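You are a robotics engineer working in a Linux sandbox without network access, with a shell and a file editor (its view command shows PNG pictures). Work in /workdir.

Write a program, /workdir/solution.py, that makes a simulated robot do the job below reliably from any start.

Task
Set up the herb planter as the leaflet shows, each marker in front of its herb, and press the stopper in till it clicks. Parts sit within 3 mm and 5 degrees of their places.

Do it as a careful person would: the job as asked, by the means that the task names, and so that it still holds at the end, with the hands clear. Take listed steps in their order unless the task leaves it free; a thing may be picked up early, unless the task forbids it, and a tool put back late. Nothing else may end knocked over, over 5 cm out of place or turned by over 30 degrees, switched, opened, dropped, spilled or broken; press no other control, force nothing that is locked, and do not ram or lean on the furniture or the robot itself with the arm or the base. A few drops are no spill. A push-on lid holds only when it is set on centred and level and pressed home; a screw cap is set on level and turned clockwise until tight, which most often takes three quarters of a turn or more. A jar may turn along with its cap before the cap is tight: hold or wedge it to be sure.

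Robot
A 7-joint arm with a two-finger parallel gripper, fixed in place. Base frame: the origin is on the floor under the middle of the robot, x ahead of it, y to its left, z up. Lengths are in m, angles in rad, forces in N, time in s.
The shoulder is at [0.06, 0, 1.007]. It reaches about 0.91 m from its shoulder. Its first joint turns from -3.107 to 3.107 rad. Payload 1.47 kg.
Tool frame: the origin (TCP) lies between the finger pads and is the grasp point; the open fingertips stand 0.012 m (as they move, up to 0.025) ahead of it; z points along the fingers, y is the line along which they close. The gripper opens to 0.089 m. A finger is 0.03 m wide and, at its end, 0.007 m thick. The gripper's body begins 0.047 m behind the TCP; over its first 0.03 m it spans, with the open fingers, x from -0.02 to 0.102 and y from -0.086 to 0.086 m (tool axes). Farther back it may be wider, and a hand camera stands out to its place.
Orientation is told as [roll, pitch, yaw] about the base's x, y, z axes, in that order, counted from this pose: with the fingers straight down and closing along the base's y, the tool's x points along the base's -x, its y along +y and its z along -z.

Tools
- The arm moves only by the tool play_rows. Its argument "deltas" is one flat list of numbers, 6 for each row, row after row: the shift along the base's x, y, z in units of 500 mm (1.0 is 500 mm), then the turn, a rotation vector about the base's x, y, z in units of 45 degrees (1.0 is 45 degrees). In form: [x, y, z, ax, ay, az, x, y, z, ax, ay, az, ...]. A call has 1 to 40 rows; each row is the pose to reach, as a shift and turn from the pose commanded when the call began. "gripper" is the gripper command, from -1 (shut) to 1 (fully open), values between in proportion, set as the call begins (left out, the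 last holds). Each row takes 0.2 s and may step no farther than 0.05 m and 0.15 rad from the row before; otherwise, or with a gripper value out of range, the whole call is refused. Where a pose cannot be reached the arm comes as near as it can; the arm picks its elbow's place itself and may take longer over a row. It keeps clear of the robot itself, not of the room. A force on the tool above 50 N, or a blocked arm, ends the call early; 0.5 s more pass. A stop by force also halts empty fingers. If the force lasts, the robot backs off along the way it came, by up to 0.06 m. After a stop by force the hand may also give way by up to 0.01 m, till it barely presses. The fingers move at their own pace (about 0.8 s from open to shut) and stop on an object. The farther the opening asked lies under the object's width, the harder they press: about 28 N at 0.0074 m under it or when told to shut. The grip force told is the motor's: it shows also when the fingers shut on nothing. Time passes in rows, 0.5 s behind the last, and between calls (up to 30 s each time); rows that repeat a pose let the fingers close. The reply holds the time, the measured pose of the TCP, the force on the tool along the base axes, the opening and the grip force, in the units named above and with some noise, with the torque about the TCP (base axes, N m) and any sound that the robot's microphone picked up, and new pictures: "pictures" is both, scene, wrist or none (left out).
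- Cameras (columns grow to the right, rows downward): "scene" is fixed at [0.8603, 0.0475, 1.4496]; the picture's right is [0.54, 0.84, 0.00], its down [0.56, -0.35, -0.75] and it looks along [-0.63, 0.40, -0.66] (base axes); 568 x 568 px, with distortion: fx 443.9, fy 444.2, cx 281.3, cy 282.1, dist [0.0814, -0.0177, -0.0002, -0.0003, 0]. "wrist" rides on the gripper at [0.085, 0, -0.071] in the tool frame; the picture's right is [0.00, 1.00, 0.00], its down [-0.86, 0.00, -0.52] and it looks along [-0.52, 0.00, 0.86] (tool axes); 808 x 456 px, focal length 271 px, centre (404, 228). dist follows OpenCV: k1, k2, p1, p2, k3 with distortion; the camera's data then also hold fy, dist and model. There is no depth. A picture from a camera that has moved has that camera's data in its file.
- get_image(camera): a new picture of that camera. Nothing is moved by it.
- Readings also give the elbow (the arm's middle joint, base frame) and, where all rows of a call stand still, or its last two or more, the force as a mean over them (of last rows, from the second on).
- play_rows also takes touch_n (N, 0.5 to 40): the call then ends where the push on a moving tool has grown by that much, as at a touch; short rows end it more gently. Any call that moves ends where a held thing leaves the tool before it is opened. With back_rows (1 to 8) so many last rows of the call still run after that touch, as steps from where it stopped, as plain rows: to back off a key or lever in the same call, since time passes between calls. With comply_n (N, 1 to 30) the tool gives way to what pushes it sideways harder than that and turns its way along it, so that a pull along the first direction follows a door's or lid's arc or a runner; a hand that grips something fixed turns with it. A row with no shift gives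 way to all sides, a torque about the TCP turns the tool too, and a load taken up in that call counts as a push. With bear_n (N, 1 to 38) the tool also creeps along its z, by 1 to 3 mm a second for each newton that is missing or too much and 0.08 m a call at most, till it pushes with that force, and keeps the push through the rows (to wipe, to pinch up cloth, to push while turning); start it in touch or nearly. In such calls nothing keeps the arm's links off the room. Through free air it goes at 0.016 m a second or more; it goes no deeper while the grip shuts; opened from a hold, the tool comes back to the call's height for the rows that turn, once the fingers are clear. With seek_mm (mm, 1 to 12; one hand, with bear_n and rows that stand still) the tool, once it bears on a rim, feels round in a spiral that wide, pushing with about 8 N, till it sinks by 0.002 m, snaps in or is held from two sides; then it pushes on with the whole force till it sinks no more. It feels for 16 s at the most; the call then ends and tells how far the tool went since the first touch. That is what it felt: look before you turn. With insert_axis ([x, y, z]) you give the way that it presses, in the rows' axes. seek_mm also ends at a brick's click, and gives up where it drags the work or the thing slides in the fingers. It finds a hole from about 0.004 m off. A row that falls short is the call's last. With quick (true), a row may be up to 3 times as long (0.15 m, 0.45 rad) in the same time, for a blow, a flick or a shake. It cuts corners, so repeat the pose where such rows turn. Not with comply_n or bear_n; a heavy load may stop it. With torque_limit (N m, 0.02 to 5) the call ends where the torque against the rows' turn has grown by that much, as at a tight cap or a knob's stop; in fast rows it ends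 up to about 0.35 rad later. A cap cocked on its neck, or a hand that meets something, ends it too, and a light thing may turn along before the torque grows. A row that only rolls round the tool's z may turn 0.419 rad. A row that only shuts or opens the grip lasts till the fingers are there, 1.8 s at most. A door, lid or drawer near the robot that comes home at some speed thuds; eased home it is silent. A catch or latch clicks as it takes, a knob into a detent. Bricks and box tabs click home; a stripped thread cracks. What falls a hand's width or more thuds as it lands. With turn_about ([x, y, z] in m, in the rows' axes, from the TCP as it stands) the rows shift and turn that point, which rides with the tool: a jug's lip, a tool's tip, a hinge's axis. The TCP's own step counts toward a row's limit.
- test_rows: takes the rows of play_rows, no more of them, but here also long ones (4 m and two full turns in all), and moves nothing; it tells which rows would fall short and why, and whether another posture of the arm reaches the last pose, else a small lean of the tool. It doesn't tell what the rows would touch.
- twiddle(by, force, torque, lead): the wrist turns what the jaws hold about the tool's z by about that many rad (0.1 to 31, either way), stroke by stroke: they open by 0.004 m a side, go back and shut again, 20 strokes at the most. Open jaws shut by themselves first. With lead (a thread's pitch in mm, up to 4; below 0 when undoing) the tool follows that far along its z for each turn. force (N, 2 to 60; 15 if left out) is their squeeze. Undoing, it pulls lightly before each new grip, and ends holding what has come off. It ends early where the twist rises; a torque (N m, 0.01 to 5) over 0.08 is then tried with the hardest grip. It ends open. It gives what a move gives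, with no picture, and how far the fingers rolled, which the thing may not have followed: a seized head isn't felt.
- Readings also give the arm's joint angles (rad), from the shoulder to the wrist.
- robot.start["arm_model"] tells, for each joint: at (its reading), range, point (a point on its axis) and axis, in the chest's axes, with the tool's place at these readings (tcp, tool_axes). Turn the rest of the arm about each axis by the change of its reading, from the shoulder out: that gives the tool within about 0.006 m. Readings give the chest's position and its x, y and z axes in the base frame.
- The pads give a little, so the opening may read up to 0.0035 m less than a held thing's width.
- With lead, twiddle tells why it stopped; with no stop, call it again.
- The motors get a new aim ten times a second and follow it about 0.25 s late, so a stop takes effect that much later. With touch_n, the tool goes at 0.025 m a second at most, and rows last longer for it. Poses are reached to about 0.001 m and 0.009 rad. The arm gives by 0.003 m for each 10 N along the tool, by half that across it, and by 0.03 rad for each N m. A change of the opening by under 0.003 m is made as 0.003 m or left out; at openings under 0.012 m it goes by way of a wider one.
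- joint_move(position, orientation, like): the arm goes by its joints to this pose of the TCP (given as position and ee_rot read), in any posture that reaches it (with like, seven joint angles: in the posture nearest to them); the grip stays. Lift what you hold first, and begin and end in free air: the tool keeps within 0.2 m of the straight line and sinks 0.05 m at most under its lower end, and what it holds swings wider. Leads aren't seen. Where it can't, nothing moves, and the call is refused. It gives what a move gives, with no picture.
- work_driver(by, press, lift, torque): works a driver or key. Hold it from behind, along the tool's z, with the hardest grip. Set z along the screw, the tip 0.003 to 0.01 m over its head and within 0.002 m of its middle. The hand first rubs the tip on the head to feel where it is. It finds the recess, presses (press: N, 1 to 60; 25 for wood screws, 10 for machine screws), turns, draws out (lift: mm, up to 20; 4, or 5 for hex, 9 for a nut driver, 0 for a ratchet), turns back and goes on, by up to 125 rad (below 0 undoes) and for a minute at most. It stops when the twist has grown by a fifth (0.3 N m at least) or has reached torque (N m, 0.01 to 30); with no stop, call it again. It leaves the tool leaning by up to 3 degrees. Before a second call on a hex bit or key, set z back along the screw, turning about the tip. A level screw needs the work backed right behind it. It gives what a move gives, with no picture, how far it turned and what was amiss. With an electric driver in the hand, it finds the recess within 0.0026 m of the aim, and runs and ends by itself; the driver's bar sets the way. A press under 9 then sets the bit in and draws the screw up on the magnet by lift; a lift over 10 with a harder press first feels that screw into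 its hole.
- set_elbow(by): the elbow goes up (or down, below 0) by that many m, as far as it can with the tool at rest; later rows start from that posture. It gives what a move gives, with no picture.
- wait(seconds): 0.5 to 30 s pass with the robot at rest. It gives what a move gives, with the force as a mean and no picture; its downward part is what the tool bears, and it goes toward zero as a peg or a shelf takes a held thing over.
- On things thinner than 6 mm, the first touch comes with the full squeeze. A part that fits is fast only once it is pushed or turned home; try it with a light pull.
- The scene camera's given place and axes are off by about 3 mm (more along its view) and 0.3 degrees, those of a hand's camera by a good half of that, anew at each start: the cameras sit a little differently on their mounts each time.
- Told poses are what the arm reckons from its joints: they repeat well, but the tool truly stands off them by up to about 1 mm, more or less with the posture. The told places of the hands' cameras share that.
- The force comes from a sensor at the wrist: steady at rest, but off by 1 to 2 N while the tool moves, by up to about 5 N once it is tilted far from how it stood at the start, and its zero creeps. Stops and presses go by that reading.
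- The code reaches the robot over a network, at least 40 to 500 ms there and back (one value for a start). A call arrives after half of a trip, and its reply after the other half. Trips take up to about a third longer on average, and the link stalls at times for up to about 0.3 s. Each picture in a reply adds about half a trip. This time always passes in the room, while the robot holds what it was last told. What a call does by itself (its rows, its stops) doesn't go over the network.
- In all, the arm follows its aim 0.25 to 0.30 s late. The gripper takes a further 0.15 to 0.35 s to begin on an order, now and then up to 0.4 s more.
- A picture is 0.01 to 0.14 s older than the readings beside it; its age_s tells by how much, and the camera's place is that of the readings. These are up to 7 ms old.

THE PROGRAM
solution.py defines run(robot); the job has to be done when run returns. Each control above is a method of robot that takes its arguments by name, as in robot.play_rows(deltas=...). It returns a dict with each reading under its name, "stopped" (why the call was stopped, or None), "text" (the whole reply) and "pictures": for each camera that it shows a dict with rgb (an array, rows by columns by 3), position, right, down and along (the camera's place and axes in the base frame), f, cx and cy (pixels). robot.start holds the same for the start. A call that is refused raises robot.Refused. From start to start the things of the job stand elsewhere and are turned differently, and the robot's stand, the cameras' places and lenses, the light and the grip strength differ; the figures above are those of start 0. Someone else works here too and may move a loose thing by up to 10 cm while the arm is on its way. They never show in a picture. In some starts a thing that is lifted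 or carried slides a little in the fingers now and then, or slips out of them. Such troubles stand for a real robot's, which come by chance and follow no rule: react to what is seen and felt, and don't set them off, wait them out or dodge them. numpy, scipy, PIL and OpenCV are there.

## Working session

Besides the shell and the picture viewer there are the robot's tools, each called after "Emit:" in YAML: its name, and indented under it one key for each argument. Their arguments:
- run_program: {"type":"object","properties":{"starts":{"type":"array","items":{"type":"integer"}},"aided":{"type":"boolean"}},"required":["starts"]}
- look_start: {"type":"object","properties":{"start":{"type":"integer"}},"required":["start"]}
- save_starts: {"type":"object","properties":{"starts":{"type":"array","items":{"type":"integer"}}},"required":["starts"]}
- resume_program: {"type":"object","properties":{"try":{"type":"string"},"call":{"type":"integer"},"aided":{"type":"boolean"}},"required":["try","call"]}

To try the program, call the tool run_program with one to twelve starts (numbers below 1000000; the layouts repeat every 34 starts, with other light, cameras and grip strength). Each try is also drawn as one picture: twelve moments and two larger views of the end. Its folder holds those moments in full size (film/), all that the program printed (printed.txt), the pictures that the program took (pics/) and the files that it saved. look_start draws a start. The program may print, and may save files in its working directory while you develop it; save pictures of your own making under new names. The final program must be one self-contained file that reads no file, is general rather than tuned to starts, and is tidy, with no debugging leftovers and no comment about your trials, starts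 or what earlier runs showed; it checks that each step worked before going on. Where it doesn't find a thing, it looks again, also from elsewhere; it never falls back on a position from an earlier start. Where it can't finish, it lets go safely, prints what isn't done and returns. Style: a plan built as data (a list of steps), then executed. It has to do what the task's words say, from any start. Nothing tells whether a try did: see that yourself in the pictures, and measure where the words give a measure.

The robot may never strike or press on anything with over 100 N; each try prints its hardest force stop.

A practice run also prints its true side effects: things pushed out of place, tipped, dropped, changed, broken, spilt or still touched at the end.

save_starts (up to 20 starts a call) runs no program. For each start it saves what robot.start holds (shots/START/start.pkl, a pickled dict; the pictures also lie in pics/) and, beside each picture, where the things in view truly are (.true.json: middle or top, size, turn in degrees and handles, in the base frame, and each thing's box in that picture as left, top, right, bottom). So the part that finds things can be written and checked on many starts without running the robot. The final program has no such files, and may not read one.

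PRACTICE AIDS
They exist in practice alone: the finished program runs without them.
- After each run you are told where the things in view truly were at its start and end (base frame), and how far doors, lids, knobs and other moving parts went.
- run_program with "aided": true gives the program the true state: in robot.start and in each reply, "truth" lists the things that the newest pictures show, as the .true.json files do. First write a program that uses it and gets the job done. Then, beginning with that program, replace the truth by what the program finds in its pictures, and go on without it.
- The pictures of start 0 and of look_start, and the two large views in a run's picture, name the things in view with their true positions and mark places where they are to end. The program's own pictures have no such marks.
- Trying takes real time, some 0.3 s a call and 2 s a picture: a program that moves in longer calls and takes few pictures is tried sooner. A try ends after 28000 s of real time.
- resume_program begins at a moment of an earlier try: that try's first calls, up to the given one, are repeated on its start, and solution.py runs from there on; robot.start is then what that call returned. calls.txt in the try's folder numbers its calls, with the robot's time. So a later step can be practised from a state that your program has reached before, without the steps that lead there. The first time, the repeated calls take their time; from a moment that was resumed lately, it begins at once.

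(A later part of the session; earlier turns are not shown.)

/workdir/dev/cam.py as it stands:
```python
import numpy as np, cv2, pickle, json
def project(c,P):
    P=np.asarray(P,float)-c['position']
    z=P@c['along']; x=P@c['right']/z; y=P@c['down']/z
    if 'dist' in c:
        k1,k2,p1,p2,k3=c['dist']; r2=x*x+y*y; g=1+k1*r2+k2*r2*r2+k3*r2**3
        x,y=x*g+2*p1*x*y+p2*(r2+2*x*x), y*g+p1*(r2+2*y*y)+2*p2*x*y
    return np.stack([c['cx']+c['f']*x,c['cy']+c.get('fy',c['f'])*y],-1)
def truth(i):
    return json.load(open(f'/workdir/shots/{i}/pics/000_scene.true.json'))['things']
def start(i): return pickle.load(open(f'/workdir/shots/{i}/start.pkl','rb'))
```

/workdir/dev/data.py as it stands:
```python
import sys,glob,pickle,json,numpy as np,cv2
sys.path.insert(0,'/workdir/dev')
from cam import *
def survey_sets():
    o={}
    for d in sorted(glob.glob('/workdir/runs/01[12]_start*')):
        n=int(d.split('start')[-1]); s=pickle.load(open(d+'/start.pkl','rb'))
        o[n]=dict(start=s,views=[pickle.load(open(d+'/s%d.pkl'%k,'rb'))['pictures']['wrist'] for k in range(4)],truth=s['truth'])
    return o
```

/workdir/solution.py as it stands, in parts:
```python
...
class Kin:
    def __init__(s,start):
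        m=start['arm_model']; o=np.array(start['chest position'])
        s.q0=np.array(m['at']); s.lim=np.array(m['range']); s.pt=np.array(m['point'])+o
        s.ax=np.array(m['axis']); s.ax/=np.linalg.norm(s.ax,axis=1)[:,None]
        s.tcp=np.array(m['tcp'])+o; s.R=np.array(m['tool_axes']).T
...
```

View /workdir/tmp/a.png

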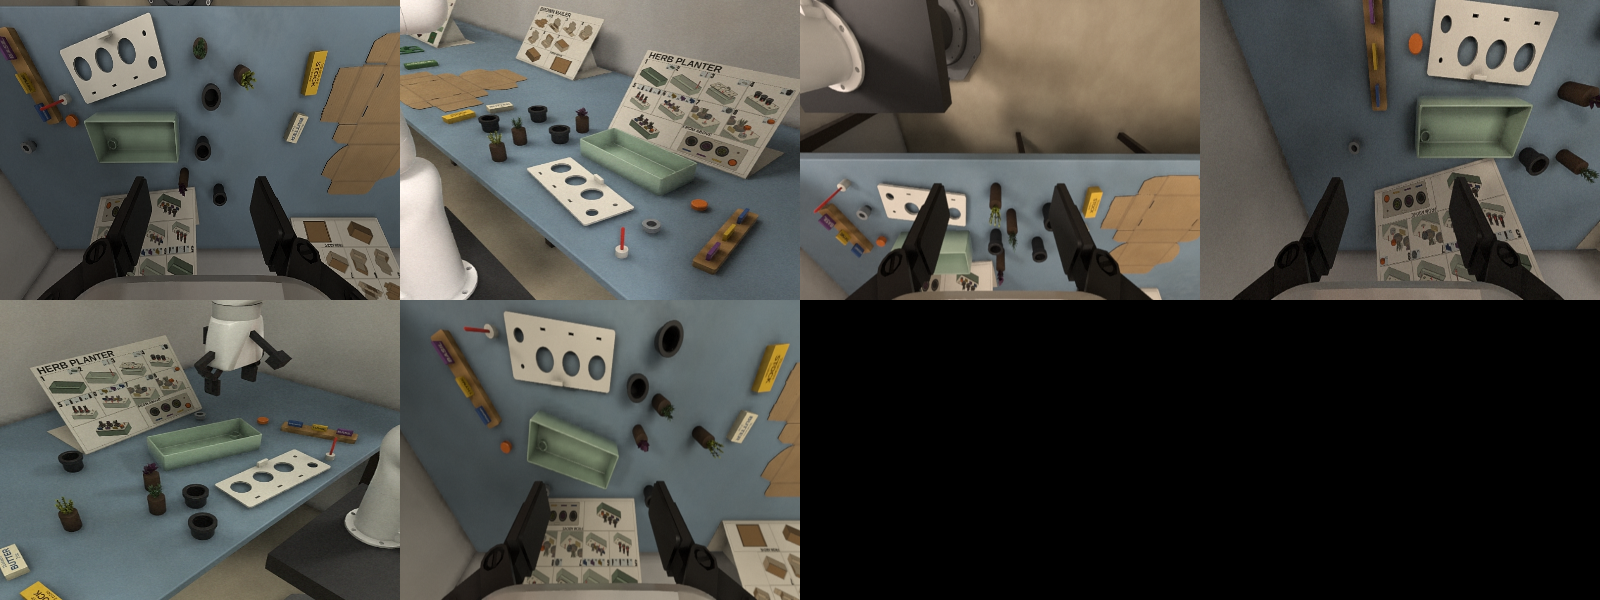

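```bash
cd /workdir; mkdir -p src; cat > src/a_head.py <<'E'
"""Assembles the herb planter in the order of its leaflet.

Every part has a small edge model.  Parts are found by matching those models to the colours in the
pictures, and located finely by fitting the edges.  Each step of PLAN is then done in the same way:
find the part, grip it, measure how it sits in the fingers and where its seat is, lower it under force
control, let go and check the result.  Lengths are in m, angles in rad, poses are 4 x 4 matrices.
"""
from dataclasses import dataclass, field

import cv2
import numpy as np
from scipy.spatial.transform import Rotation

TABLE_Z = 0.74
UP = np.array([0.0, 0.0, 1.0])


# ---------------------------------------------------------------- geometry

def pose(shift=(0, 0, 0), turn=(0, 0, 0)):
    """The pose with this position and this rotation vector."""
    T = np.eye(4)
    T[:3, :3] = Rotation.from_rotvec(np.array(turn, float)).as_matrix()
    T[:3, 3] = shift
    return T


def yawed(angle):
    return pose(turn=(0, 0, angle))


def pitched(angle):
    return pose(turn=(0, angle, 0))


def raised(T, height):
    return pose((0, 0, height)) @ T


def inverse(T):
    return np.linalg.inv(T)


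def apply(T, points):
    return np.asarray(points, float) @ T[:3, :3].T + T[:3, 3]


def turn_of(T):
    return Rotation.from_matrix(T[:3, :3]).as_rotvec()


def lean_of(T):
    """The angle between a pose's z and the vertical."""
    return np.arccos(np.clip(T[2, 2], -1, 1))


def wrap(angle):
    return (angle + np.pi) % (2 * np.pi) - np.pi


def norm(vectors):
    return np.linalg.norm(vectors, axis=-1)


def apart(A, B):
    return norm(A[:3, 3] - B[:3, 3])


@dataclass
class Solid:
    """A box, or a cylinder along z, for the clearance and line-of-sight tests."""
    frame: np.ndarray
    half: np.ndarray
    round: bool = False

    def at(self, T):
        return Solid(T @ self.frame, self.half, self.round)

    def local(self, points):
        return (points - self.frame[:3, 3]) @ self.frame[:3, :3]

    def distance(self, points):
        p = self.local(points)
        out = np.abs(p) - self.half
        if self.round:
            out = np.stack([norm(p[..., :2]) - self.half[0], out[..., 2]], -1)
        return norm(np.maximum(out, 0)) + np.minimum(out.max(-1), 0)

    def hides(self, eye, points, margin):
        """Which points have this solid, grown by margin, between them and the eye."""
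        start, half = self.local(eye), self.half + margin
        ray = self.local(points) - start + 1e-12
        a, b = (-half - start) / ray, (half - start) / ray
        enter, leave = np.minimum(a, b).max(-1), np.maximum(a, b).min(-1)
        if self.round:
            square = (ray[..., :2] ** 2).sum(-1)
            middle = -(ray[..., :2] @ start[:2]) / square
            spread = middle ** 2 - (start[:2] @ start[:2] - half[0] ** 2) / square
            root = np.sqrt(np.maximum(spread, 0))
            enter, leave = np.maximum(enter, middle - root), np.minimum(leave, middle + root)
        return (enter < leave) & (enter < 1) & (leave > 0)


def box(length, width, z0, z1, x=0.0, y=0.0):
    return Solid(pose((x, y, (z0 + z1) / 2)), np.array([length, width, abs(z1 - z0)]) / 2)


def cylinder(radius, z0, z1):
    return Solid(pose((0, 0, (z0 + z1) / 2)), np.array([radius, radius, (z1 - z0) / 2]), True)


E
cat > src/b_models.py <<'E'
# ---------------------------------------------------------------- the parts
# An edge sample is a row of 13 numbers: its point, its direction, the normals of the two faces that
# meet there, and whether it also shows as a crease (else only where it is part of the outline).

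def edge_rows(points, along, first, second, crease):
    columns = [np.broadcast_to(np.asarray(c, float), points.shape) for c in (points, along, first, second)]
    return np.hstack(columns + [np.full((len(points), 1), float(crease))])


def spokes(count, phase=0.0):
    angles = (np.arange(count) + phase) * 2 * np.pi / count
    return np.stack([np.cos(angles), np.sin(angles), 0 * angles], 1)


def ring(radius, z, face, count=32, centre=(0, 0), hole=False, crease=False):
    """A circular edge of a top (face 1) or bottom (face -1) face."""
    out = spokes(count)
    return edge_rows(out * radius + (*centre, z), np.cross(UP, out), face * UP, -out if hole else out, crease)


def flank(radius, z0, z1, levels):
    """The straight outlines of a cylinder."""
    return np.vstack([edge_rows(spokes(48) * radius + z * UP, UP, spokes(48, -0.5), spokes(48, 0.5), False)
                      for z in np.linspace(z0, z1, levels)])


def border(length, width, z, face, counts, inset, centre=(0, 0), hole=False, crease=False):
    """The four edges of a rectangular face, without its corners."""
    rows = []
    for side, out in enumerate(spokes(4)):
        along = np.cross(UP, out)
        reach, span = ((length, width), (width, length))[side % 2]
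        steps = np.linspace(inset - span / 2, span / 2 - inset, counts[1 - side % 2])[:, None]
        rows.append(edge_rows(out * reach / 2 + steps * along + (*centre, z), along, face * UP,
                              -out if hole else out, crease))
    return np.vstack(rows)


def corners(length, width, z0, z1, levels):
    """The four upright edges of a box."""
    heights = np.linspace(z0, z1, levels)[:, None] * UP
    return np.vstack([edge_rows(heights + (x * length / 2, y * width / 2, 0), UP, (x, 0, 0), (0, y, 0), False)
                      for x in (-1, 1) for y in (-1, 1)])


def column(radius, z0, z1):
    return np.vstack([spokes(4, k / 2) * radius + z * UP for k, z in enumerate(np.linspace(z0, z1, 3))])


@dataclass
class Model:
    """A part in its own frame: z up, the origin under its middle."""
    colour: str
    outline: np.ndarray                  # edges of the body that has this colour
    solids: list
    details: np.ndarray = None           # further edges, for the fine fit
    spots: list = field(default_factory=list)    # (points, colour, whether it is expected there)
    anchor: tuple = (0, 0, 0)            # a point that shows the colour
    symmetry: int = 0                    # equal positions in a full turn; 0 for a round part
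    probe: float = 0.003                 # how far to each side of an edge colours are sampled
    shading: float = 1.0                 # weight of brightness against hue in an edge

    @property
    def edges(self):
        return self.outline if self.details is None else np.vstack([self.outline, self.details])


CUP_HOLES = [(-0.095, 0.012), (-0.025, 0.012), (0.045, 0.012)]
MARKER_SLOTS = [(x, -0.040) for x, _ in CUP_HOLES]
FILLER_HOLE, FLOAT_HOLE, TAB = (0.106, -0.024), (0.106, 0.030), (0.010, 0.050)

PLANTER = Model(
    'green', np.vstack([border(0.270, 0.115, 0.0645, 1, (30, 14), 0.012),
                        border(0.270, 0.115, 0.0005, -1, (30, 14), 0.012)]),
    [box(0.270, 0.115, 0, 0.065)], anchor=(0, 0, 0.05), symmetry=2, probe=0.008, shading=0.15)
SOCKET = Model(
    'green', np.vstack([ring(0.0122, 0.0175, 1, 32, FLOAT_HOLE, hole=True, crease=True),
                        ring(0.0152, 0.0175, 1, 32, FLOAT_HOLE, crease=True)]),
    [box(0.270, 0.004, 0, 0.065, y=side * 0.0555) for side in (-1, 1)]
    + [box(0.004, 0.115, 0, 0.065, x=side * 0.133) for side in (-1, 1)])
DECK = Model(
    'white', np.vstack([border(0.270, 0.115, 0.013, 1, (30, 14), 0.010, crease=True)]
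                       + [ring(0.0238, 0.013, 1, 32, c, hole=True, crease=True) for c in CUP_HOLES]),
    [box(0.270, 0.115, 0, 0.013), box(0.032, 0.008, 0.013, 0.034, *TAB)],
    details=np.vstack([ring(0.0122, 0.013, 1, 24, FILLER_HOLE, hole=True, crease=True),
                       ring(0.0046, 0.013, 1, 12, FLOAT_HOLE, hole=True, crease=True)]
                      + [border(0.0126, 0.0046, 0.013, 1, (4, 2), 0.0015, c, hole=True, crease=True)
                         for c in MARKER_SLOTS]),
    spots=[(np.array([(*c, 0.013) for c in CUP_HOLES + [FILLER_HOLE]]), 'white', False)],
    anchor=(-0.06, -0.022, 0.013), symmetry=1, probe=0.008)
FLOAT = Model(
    'pale', np.vstack([ring(0.011, 0.020, 1, crease=True), ring(0.011, 0, -1), flank(0.011, 0.004, 0.016, 3)]),
    [cylinder(0.011, 0, 0.020), cylinder(0.003, 0.020, 0.089)],
    details=flank(0.0029, 0.028, 0.084, 14), spots=[(column(0, 0.04, 0.08), 'red', True)],
    anchor=(0, 0, 0.016))
CUP = Model(
    'black', np.vstack([ring(0.0275, 0.052, 1, 48, crease=True), ring(0.0275, 0.040, -1), ring(0.0218, 0, -1),
                        flank(0.0275, 0.043, 0.049, 2), flank(0.023, 0.005, 0.035, 6)]),
    [cylinder(0.023, 0, 0.040), cylinder(0.0275, 0.040, 0.052)],
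    details=ring(0.0205, 0.052, 1, hole=True), spots=[(column(0.008, 0.050, 0.052), 'shade', True)],
    anchor=(0, 0, 0.045), probe=0.004)
NECK = Model(
    'grey', np.vstack([ring(0.0168, 0.025, 1, 40, crease=True), ring(0.0168, 0.010, -1),
                       flank(0.0168, 0.013, 0.022, 3)]),
    [cylinder(0.0113, 0, 0.010), cylinder(0.0168, 0.010, 0.025)],
    details=ring(0.0089, 0.025, 1, hole=True, crease=True),
    spots=[(column(0.003, 0.024, 0.025), 'dim', True), (spokes(12) * 0.013 + 0.025 * UP, 'dim', False)],
    anchor=(0.012, 0, 0.025))
STOPPER = Model(
    'orange', np.vstack([ring(0.016, 0.017, 1, 40), ring(0.016, 0.006, -1), flank(0.016, 0.008, 0.015, 3)]),
    [cylinder(0.008, 0, 0.006), cylinder(0.016, 0.006, 0.019)],
    details=ring(0.0142, 0.019, 1, crease=True), anchor=(0, 0, 0.015))


def seedling(leaves):
    return Model(
        'brown', np.vstack([ring(0.018, 0.058, 1, crease=True), ring(0.0171, 0, -1), flank(0.018, 0.005, 0.053, 10)]),
        [cylinder(0.018, 0, 0.058), cylinder(0.019, 0.064, 0.102)],
        spots=[(column(0.006, 0.072, 0.088), leaves, True)], anchor=(0, 0, 0.03), probe=0.004)


def marker(colour):
    return Model(
        colour, np.vstack([border(0.040, 0.007, 0.036, 1, (12, 3), 0.0015, crease=True),
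                           border(0.040, 0.007, 0.014, -1, (12, 3), 0.0015), corners(0.040, 0.007, 0.017, 0.033, 5)]),
        [box(0.011, 0.003, 0, 0.014), box(0.040, 0.007, 0.014, 0.036)],
        anchor=(0, 0, 0.033), symmetry=2, probe=0.0025, shading=0.4)


def leaflet():
    """The leaning card; its origin is the middle of its foot, and it faces along -y."""
    face = pose(turn=(np.radians(62), 0, 0)) @ pose((0, 0.15, 0))
    rows = border(0.42, 0.30, 0, 1, (24, 16), 0.01, crease=True)
    rows = rows[rows[:, 1] < 0.03]
    turned = [rows[:, k:k + 3] @ face[:3, :3].T for k in (3, 6, 9)]
    return Model(
        'paper', np.hstack([apply(face, rows[:, :3]), *turned, rows[:, 12:]]),
        [box(0.42, 0.30, -0.10, 0).at(face)],
        spots=[(np.array([(x, -0.012, 0) for x in np.linspace(-0.2, 0.2, 15)]), 'table', True)],
        anchor=(0, 0.004, 0.008), symmetry=1, probe=0.010)


LEAFLET = leaflet()


E
cat > src/c_vision.py <<'E'
# ---------------------------------------------------------------- pictures
# Colours are boxes in (log R/G, log B/G, log brightness), all counted from the table's own colour.

COLOURS = {
    'table': ((-0.09, 0.07), (-0.07, 0.10), (-1.2, 1.0)),
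    'green': ((-0.10, 0.11), (-0.34, -0.13), (-1.0, 1.2)),
    'white': ((0.10, 0.25), (-0.25, -0.08), (0.2, 3.0)),
    'paper': ((0.08, 0.28), (-0.28, -0.07), (-0.6, 3.0)),
    'pale': ((0.09, 0.33), (-0.25, -0.07), (-0.5, 3.0)),
    'grey': ((0.05, 0.19), (-0.14, -0.02), (-1.1, 0.6)),
    'black': ((0.03, 0.25), (-0.20, 0.03), (-4.0, -0.3)),
    'shade': ((-1.0, 1.0), (-1.0, 1.0), (-4.0, -1.2)),
    'dim': ((-0.1, 0.3), (-0.25, 0.1), (-4.0, -0.65)),
    'brown': ((0.24, 0.48), (-0.42, -0.17), (-1.9, -0.25)),
    'red': ((0.50, 2.00), (-0.35, 0.15), (-1.5, 0.6)),
    'orange': ((0.50, 1.10), (-1.30, -0.42), (-1.2, 0.8)),
    'blue': ((-0.40, 0.03), (0.13, 0.60), (-1.4, 0.5)),
    'purple': ((0.30, 0.80), (0.06, 0.60), (-1.2, 0.6)),
    'yellow': ((0.15, 0.50), (-1.60, -0.68), (-1.4, 0.8)),
    'dark leaves': ((-0.25, 0.04), (-0.55, -0.13), (-1.8, -0.1)),
    'purple leaves': ((0.30, 0.85), (-0.02, 0.45), (-2.0, -0.2)),
    'golden leaves': ((0.00, 0.22), (-1.20, -0.40), (-1.4, 0.6)),
}


def log_colours(rgb):
    logs = np.log(cv2.GaussianBlur(rgb.astype(np.float32), (0, 0), 0.9) + 6)
    return np.stack([logs[..., 0] - logs[..., 1], logs[..., 2] - logs[..., 1], logs.mean(2)], -1)


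def table_tint(rgb):
    """The table's colour in an overview: it is the bluest large area."""
    pixels = log_colours(rgb)[::4, ::4].reshape(-1, 3)
    pixels = pixels[pixels[:, 2] > 3.7]
    blueness = pixels[:, 1] - pixels[:, 0]
    return np.median(pixels[blueness > np.percentile(blueness, 95) - 0.1], 0)


class View:
    """One picture, with its camera and the solids that stand in front of the scene."""

    def __init__(self, picture, tint, screens=()):
        self.lens = picture
        axes = Rotation.from_matrix(np.transpose([picture[k] for k in ('right', 'down', 'along')]))
        self.told = pose(picture['position'], axes.as_rotvec())
        self.camera = self.told
        self.screens = list(screens)
        self.image = cv2.GaussianBlur(picture['rgb'].astype(np.float32), (0, 0), 0.7)
        self.size = np.array(self.image.shape[1::-1])
        self.colours = log_colours(picture['rgb']) - tint.astype(np.float32)
        table = norm(self.colours[::4, ::4, :2]) < 0.06
        if table.mean() > 0.03:
            self.colours[..., 2] -= np.median(self.colours[::4, ::4, 2][table])
        self.masks = {}

    @property
    def eye(self):
        return self.camera[:3, 3]

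    def mask(self, colour):
        if colour not in self.masks:
            low, high = np.transpose(COLOURS[colour])
            self.masks[colour] = cv2.inRange(self.colours, low, high) > 0
        return self.masks[colour]

    def project(self, points, camera=None):
        camera = self.camera if camera is None else camera
        local = (points - camera[:3, 3]) @ camera[:3, :3]
        xy = local[..., :2] / np.maximum(local[..., 2:], 1e-4)
        lens = self.lens
        if 'dist' in lens:
            square = np.minimum((xy ** 2).sum(-1, keepdims=True), 2.0)
            xy = xy * (1 + square * (lens['dist'][0] + square * lens['dist'][1]))
        return xy * (lens['f'], lens.get('fy', lens['f'])) + (lens['cx'], lens['cy'])

    def framed(self, pixels, margin=1):
        return ((pixels > margin) & (pixels < self.size - 1 - margin)).all(-1)

    def sees(self, points, others=(), margin=0.0015):
        seen = self.framed(self.project(points), 4)
        for solid in [*self.screens, *others]:
            seen &= ~solid.hides(self.eye, points, margin)
        return seen

    def shows(self, points, colour):
        """For each point: whether it has this colour, and whether it is in the picture at all."""
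        pixels = self.project(points)
        u, v = np.moveaxis(np.clip(pixels + 0.5, 0, self.size - 1).astype(int), -1, 0)
        return self.mask(colour)[v, u], self.framed(pixels) & self.open[v, u]

    @property
    def open(self):
        """The pixels that no screen covers."""
        if 'open' not in self.masks:
            mask = np.ones(self.image.shape[:2], np.uint8)
            signs = np.array(np.meshgrid((-1, 1), (-1, 1), (-1, 1))).reshape(3, -1).T
            for solid in self.screens:
                pixels = self.project(apply(solid.frame, signs * (solid.half + 0.001)))
                cv2.fillConvexPoly(mask, cv2.convexHull(np.clip(pixels, -3e4, 3e4).astype(np.int32)), 0)
            self.masks['open'] = mask > 0
        return self.masks['open']

    def edge_offsets(self, pixels, normals, reach, shading):
        """How far along each normal the clearest edge lies (pixels), and how clear it is."""
        steps = np.arange(-reach - 1, reach + 1.01, 0.25)
        lines = pixels[:, None] + steps[:, None] * normals[:, None]
        beside = normals[:, None, ::-1] * (-1, 1)
        values = sum(cv2.remap(self.image, (lines + k * beside).astype(np.float32), None, cv2.INTER_LINEAR)
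                     for k in (-1.2, 0, 1.2)) / 3
        change, level = values[:, 4:] - values[:, :-4], values[:, 2:-2] + 1
        hue = level / norm(level)[..., None]
        bright = (change * hue).sum(-1)
        tinge = norm(change - bright[..., None] * hue)
        strength = np.hypot(shading * bright, 2.5 * tinge) / (norm(level).mean(1, keepdims=True) + 40)
        before, here, after = strength[:, :-2], strength[:, 1:-1], strength[:, 2:]
        peaks = np.where((here >= before) & (here > after), here, 0)
        steps = steps[3:-3]
        best = np.arange(len(pixels)), np.argmax(peaks * (1 - 0.5 * (steps / steps[-1]) ** 2), 1)
        bend = np.minimum(before - 2 * here + after, -1e-9)[best]
        return steps[best[1]] + np.clip(0.125 * (before - after)[best] / bend, -0.2, 0.2), peaks[best]


# ---------------------------------------------------------------- finding parts by colour

def colour_scores(views, model, attitude, places, probe):
    """How well the model, in this attitude at each of these places, matches the colours (1 at best)."""
    rows = model.outline
    point, first, second = (rows[:, k:k + 3] @ attitude[:3, :3].T for k in (0, 6, 9))
    out = (first + second) / norm(first + second)[:, None]
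    total, weight = np.zeros(len(places)), np.zeros(len(places))
    for view in views:
        towards = view.eye - places
        front = [towards @ n.T > (n * point).sum(1) for n in (first, second)]
        rim = front[0] ^ front[1]
        used = np.flatnonzero(rim.any(0))
        if not len(used):
            continue
        used = used[::1 + len(used) // 70]
        groups = [(point[used] - probe * out[used], model.colour, True, rim[:, used]),
                  (point[used] + probe * out[used], model.colour, False, rim[:, used])]
        groups += [(spots @ attitude[:3, :3].T, colour, wanted, np.ones((1, len(spots)), bool))
                   for spots, colour, wanted in model.spots]
        score, cover = 1.0, 1.0
        for points, colour, wanted, counted in groups:
            found, seen = view.shows(places[:, None] + points, colour)
            seen = seen & counted
            score = score * ((found == wanted) & seen).sum(1) / np.maximum(seen.sum(1), 1)
            cover = np.minimum(cover, seen.sum(1) / np.maximum(counted.sum(1), 1))
        trust = cover ** 3 * (towards[:, 2] / norm(towards)) ** 2 / norm(towards)
        total += trust * score
        weight += trust
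    return total / (weight + 0.15)


def grid(centre, radius, step):
    """Level places around a centre."""
    steps = np.arange(-np.ceil(radius / step), np.ceil(radius / step) + 1) * step
    offsets = np.stack(np.meshgrid(steps, steps, [0.0]), -1).reshape(-1, 3)
    return centre + offsets[norm(offsets) <= radius + step / 2]


def search(views, model, rest, centre, radius, count=1):
    """The best matches (score, pose) of a part that rests like `rest`, within a radius of centre."""
    size = norm(model.outline[:, :3] @ rest[:3, :2].T @ np.eye(3)[:2, :2]).max()
    symmetry = model.symmetry if lean_of(rest) < 0.1 else 1
    step = 1.5 * model.probe
    turns = int(np.ceil(2 * np.pi / symmetry * size / (1.5 * step))) if symmetry else 1
    stride = 2 * np.pi / max(symmetry, 1) / turns
    anchor = apply(rest, model.anchor)
    seeds = grid(np.array([centre[0], centre[1], anchor[2]]), radius + norm(anchor[:2]), step)
    votes = np.sum([(found & seen, seen) for found, seen in (v.shows(seeds, model.colour) for v in views)], 0)
    seeds = seeds[votes[0] > 0.4 * votes[1]]
    matches = []
    for angle in np.arange(turns) * stride if len(seeds) else ():
        attitude = yawed(angle) @ rest
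        places = seeds - attitude[:3, :3] @ model.anchor
        scores = colour_scores(views, model, attitude, places, model.probe)
        for _ in range(count + 1):
            best = scores.argmax()
            matches.append((scores[best], places[best], angle))
            scores = np.where(norm(places - places[best]) < 0.03, -1, scores)
    matches = sorted(matches, key=lambda match: -match[0])[:4 * count + 4]
    refined = []
    for score, place, angle in matches:
        for scale in (0.5, 0.25):
            places = grid(place, 2 * scale * step, scale * step)
            angles = angle + stride * scale * np.array((-1, 0, 1) if symmetry else (0,))
            scores = np.array([colour_scores(views, model, yawed(a) @ rest, places, model.probe * (0.5 + scale))
                               for a in angles])
            a, p = np.unravel_index(scores.argmax(), scores.shape)
            score, place, angle = scores[a, p], places[p], angles[a]
        T = yawed(angle) @ rest
        T[:3, 3] = place
        refined.append((score, T))
    kept = []
    for score, T in sorted(refined, key=lambda match: -match[0]):
        if all(apart(T, other) > 0.03 for _, other in kept):
            kept.append((score, T))
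    return kept[:count]


# ---------------------------------------------------------------- fitting edges

def visible_edges(view, model, T, others):
    """Points and directions of the model's edges that this view should show."""
    rows = model.edges
    point = apply(T, rows[:, :3])
    along, first, second = (rows[:, k:k + 3] @ T[:3, :3].T for k in (3, 6, 9))
    front = [((view.eye - point) * n).sum(1) > 0 for n in (first, second)]
    shown = (front[0] ^ front[1]) | (front[0] & front[1] & (rows[:, 12] > 0))
    point, along = point[shown], along[shown]
    seen = view.sees(point, others)
    for solid in model.solids:
        solid = solid.at(T)
        seen &= ~solid.hides(view.eye, point, 0.001) | (solid.distance(point) < 0.001)
    return point[seen], along[seen]


def measure_edges(view, model, T, others, reach):
    """Edge points, the normals of their images, where the picture has them, and how clearly."""
    point, along = visible_edges(view, model, T, others)
    if not len(point):
        return point, np.zeros((0, 2)), np.zeros((0, 2)), np.zeros(0)
    pixels = view.project(point)
    tangent = view.project(point + 1e-4 * along) - pixels
    normals = tangent[:, ::-1] * (1, -1) / (norm(tangent)[:, None] + 1e-12)
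    offsets, strength = view.edge_offsets(pixels, normals, reach, model.shading)
    return point, normals, pixels + offsets[:, None] * normals, np.clip(strength / 0.02 - 0.7, 0, 1)


@dataclass
class Fit:
    pose: np.ndarray
    quality: float       # the share of the expected edge points that the pictures bear out
    points: int
    mount: np.ndarray    # correction of the camera's place on the hand


LEVEL = (0.01, 0.01, 1e-5, 1e-5, 1e-5, 0.1)
FIXED = (1e-6,) * 6


def fit(views, model, start, freedom=LEVEL, frame=None, others=(), reaches=(6, 4, 2.5, 1.5, 1.5), mount=FIXED):
    """Fits the model's edges to the views.

    freedom holds the expected shifts and turns from `start` along the axes of `frame` (level, if left
    out), and mount those of the camera.
    """
    frame = pose(start[:3, 3]) if frame is None else frame
    spread = np.array([*freedom, *mount])
    free = np.flatnonzero(spread > 1e-5)
    local = inverse(frame) @ start
    x = np.zeros(12)

    def unpack(x):
        return frame @ pose(x[:3], x[3:6]) @ local, pose(x[6:9], x[9:])

    def errors(x, data):
        T, shift = unpack(x)
        return np.concatenate([((view.project(apply(T, point), camera @ shift) - found) * normals).sum(1)
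                               for view, camera, (point, normals, found, _) in zip(views, cameras, data)])

    cameras = [view.camera for view in views]
    for reach in reaches:
        T, shift = unpack(x)
        data = []
        for view, camera in zip(views, cameras):
            view.camera = camera @ shift
            point, *rest = measure_edges(view, model, T, others, reach)
            view.camera = camera
            data.append((apply(inverse(T), point), *rest))
        clear = np.concatenate([d[3] for d in data])
        error = errors(x, data)
        slopes = np.transpose([(errors(x + 1e-5 * np.eye(12)[k], data) - error) / 1e-5 for k in free])
        step = np.zeros(len(free))
        for _ in range(8 if len(free) else 0):
            weight = clear / (1 + ((error + slopes @ step) / (0.2 * reach + 0.1)) ** 2)
            step = -np.linalg.solve(slopes.T * weight @ slopes + np.diag(spread[free] ** -2),
                                    slopes.T @ (weight * error) + x[free] / spread[free] ** 2)
        x[free] += step
    quality = (clear * (np.abs(errors(x, data)) < 0.8)).sum() / max(len(clear), 1)
    T, shift = unpack(x)
    return Fit(T, quality, len(clear), shift)


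# ---------------------------------------------------------------- the hand

CAMERA = pose((0.085, 0, -0.071)) @ pitched(-np.arcsin(0.5166)) @ yawed(np.pi / 2)
FULL_OPENING = 0.089


def fingertip(opening):
    """How far the fingertips stand ahead of the TCP."""
    return np.interp(opening, (0, 0.0175, 0.031, 0.045, 0.058, 0.071, 0.089),
                     (0.0245, 0.0254, 0.025, 0.0237, 0.0216, 0.0185, 0.0124))


def finger_solids(opening):
    """The fingers, their links and the palm, in the tool frame."""
    tip, solids = fingertip(opening), [box(0.042, 0.09, -0.075, -0.047)]
    for thickness, near, far in ((0.0075, 0, 0.018), (0.013, 0.018, 0.039), (0.021, 0.039, 0.052),
                                 (0.032, 0.052, 0.061), (0.046, 0.061, 0.085)):
        solids += [box(0.031, thickness, tip - far, tip - near, y=side * (opening + thickness) / 2) for side in (-1, 1)]
    return solids


E
cat > dev/mk.sh <<'E'
#!/bin/bash
# usage: mk.sh [dbg]
cd /workdir; cat src/[a-y]_*.py > dev/core.py; cp dev/core.py solution.py
if [ "$1" = dbg ]; then cat src/z_debug.py >> solution.py; fi
E
chmod +x dev/mk.sh; cat src/[a-c]_*.py > dev/core.py
cat > tmp/t1.py <<'E'
from data import *
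from core import *
import time
def mkview(c,tint,opening=0.089):
    v=View(c,tint)
    if 'dist' not in c:
        tool=v.told@inverse(CAMERA); v.screens=[s.at(tool) for s in finger_solids(opening)]
    return v
M={'green herb planter':PLANTER,'planter deck':DECK,'water level float':FLOAT,'planting cup':CUP,'filler neck':NECK,'filler stopper':STOPPER,'rosemary seedling':seedling('dark leaves'),'purple basil seedling':seedling('purple leaves'),'golden thyme seedling':seedling('golden leaves'),'rosemary marker':marker('blue'),'basil marker':marker('purple'),'thyme marker':marker('yellow'),'leaflet':LEAFLET}
if __name__=='__main__':
  for n,d in survey_sets().items():
    tint=np.median([table_tint(c['rgb']) for c in d['views']],0)
    views=[mkview(c,tint) for c in d['views']]
    pl=d['truth'][0]['centre']; line='%d'%n; t0=time.time(); tt=[]
    for name,m in M.items():
        T=[t for t in d['truth'] if t['name']==name]; k=max(len(T),1); t1=time.time()
        r=search(views,m,pose((0,0,TABLE_Z+(0.004 if 'marker' in name else 0))),pl,0.65,k+1); tt.append(time.time()-t1)
        line+=' |'+name.split()[-1][:3]
        for j,(s,P) in enumerate(r):
            if T and j<k:
                t=min(T,key=lambda t:norm(np.array(t['centre'][:2])-P[:2,3])); c=np.array(t['centre'][:2])
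                if name=='leaflet': c=c-0.0965*yawed(np.radians(t['yaw']))[:2,1]
                line+=' %.2f/%dmm'%(s,1000*norm(c-P[:2,3]))
                if m.symmetry: line+='/%d'%np.degrees(wrap((turn_of(P)[2]-np.radians(t['yaw']))*m.symmetry)/m.symmetry)
            else: line+=' (%.2f)'%s
    print(line,'t',np.round(tt,1).tolist())
E
PYTHONPATH=$PYTHONPATH:dev python3 tmp/t1.py
```

```text
Traceback (most recent call last):
  File "/workdir/tmp/t1.py", line 17, in <module>
    r=search(views,m,pose((0,0,TABLE_Z+(0.004 if 'marker' in name else 0))),pl,0.65,k+1); tt.append(time.time()-t1)
  File "/workdir/dev/core.py", line 420, in search
    size = norm(model.outline[:, :3] @ rest[:3, :2].T @ np.eye(3)[:2, :2]).max()
                ~~~~~~~~~~~~~~~~~~~~~^~~~~~~~~~~~~~~~
ValueError: matmul: Input operand 1 has a mismatch in its core dimension 0, with gufunc signature (n?,k),(k,m?)->(n?,m?) (size 2 is different from 3)
```

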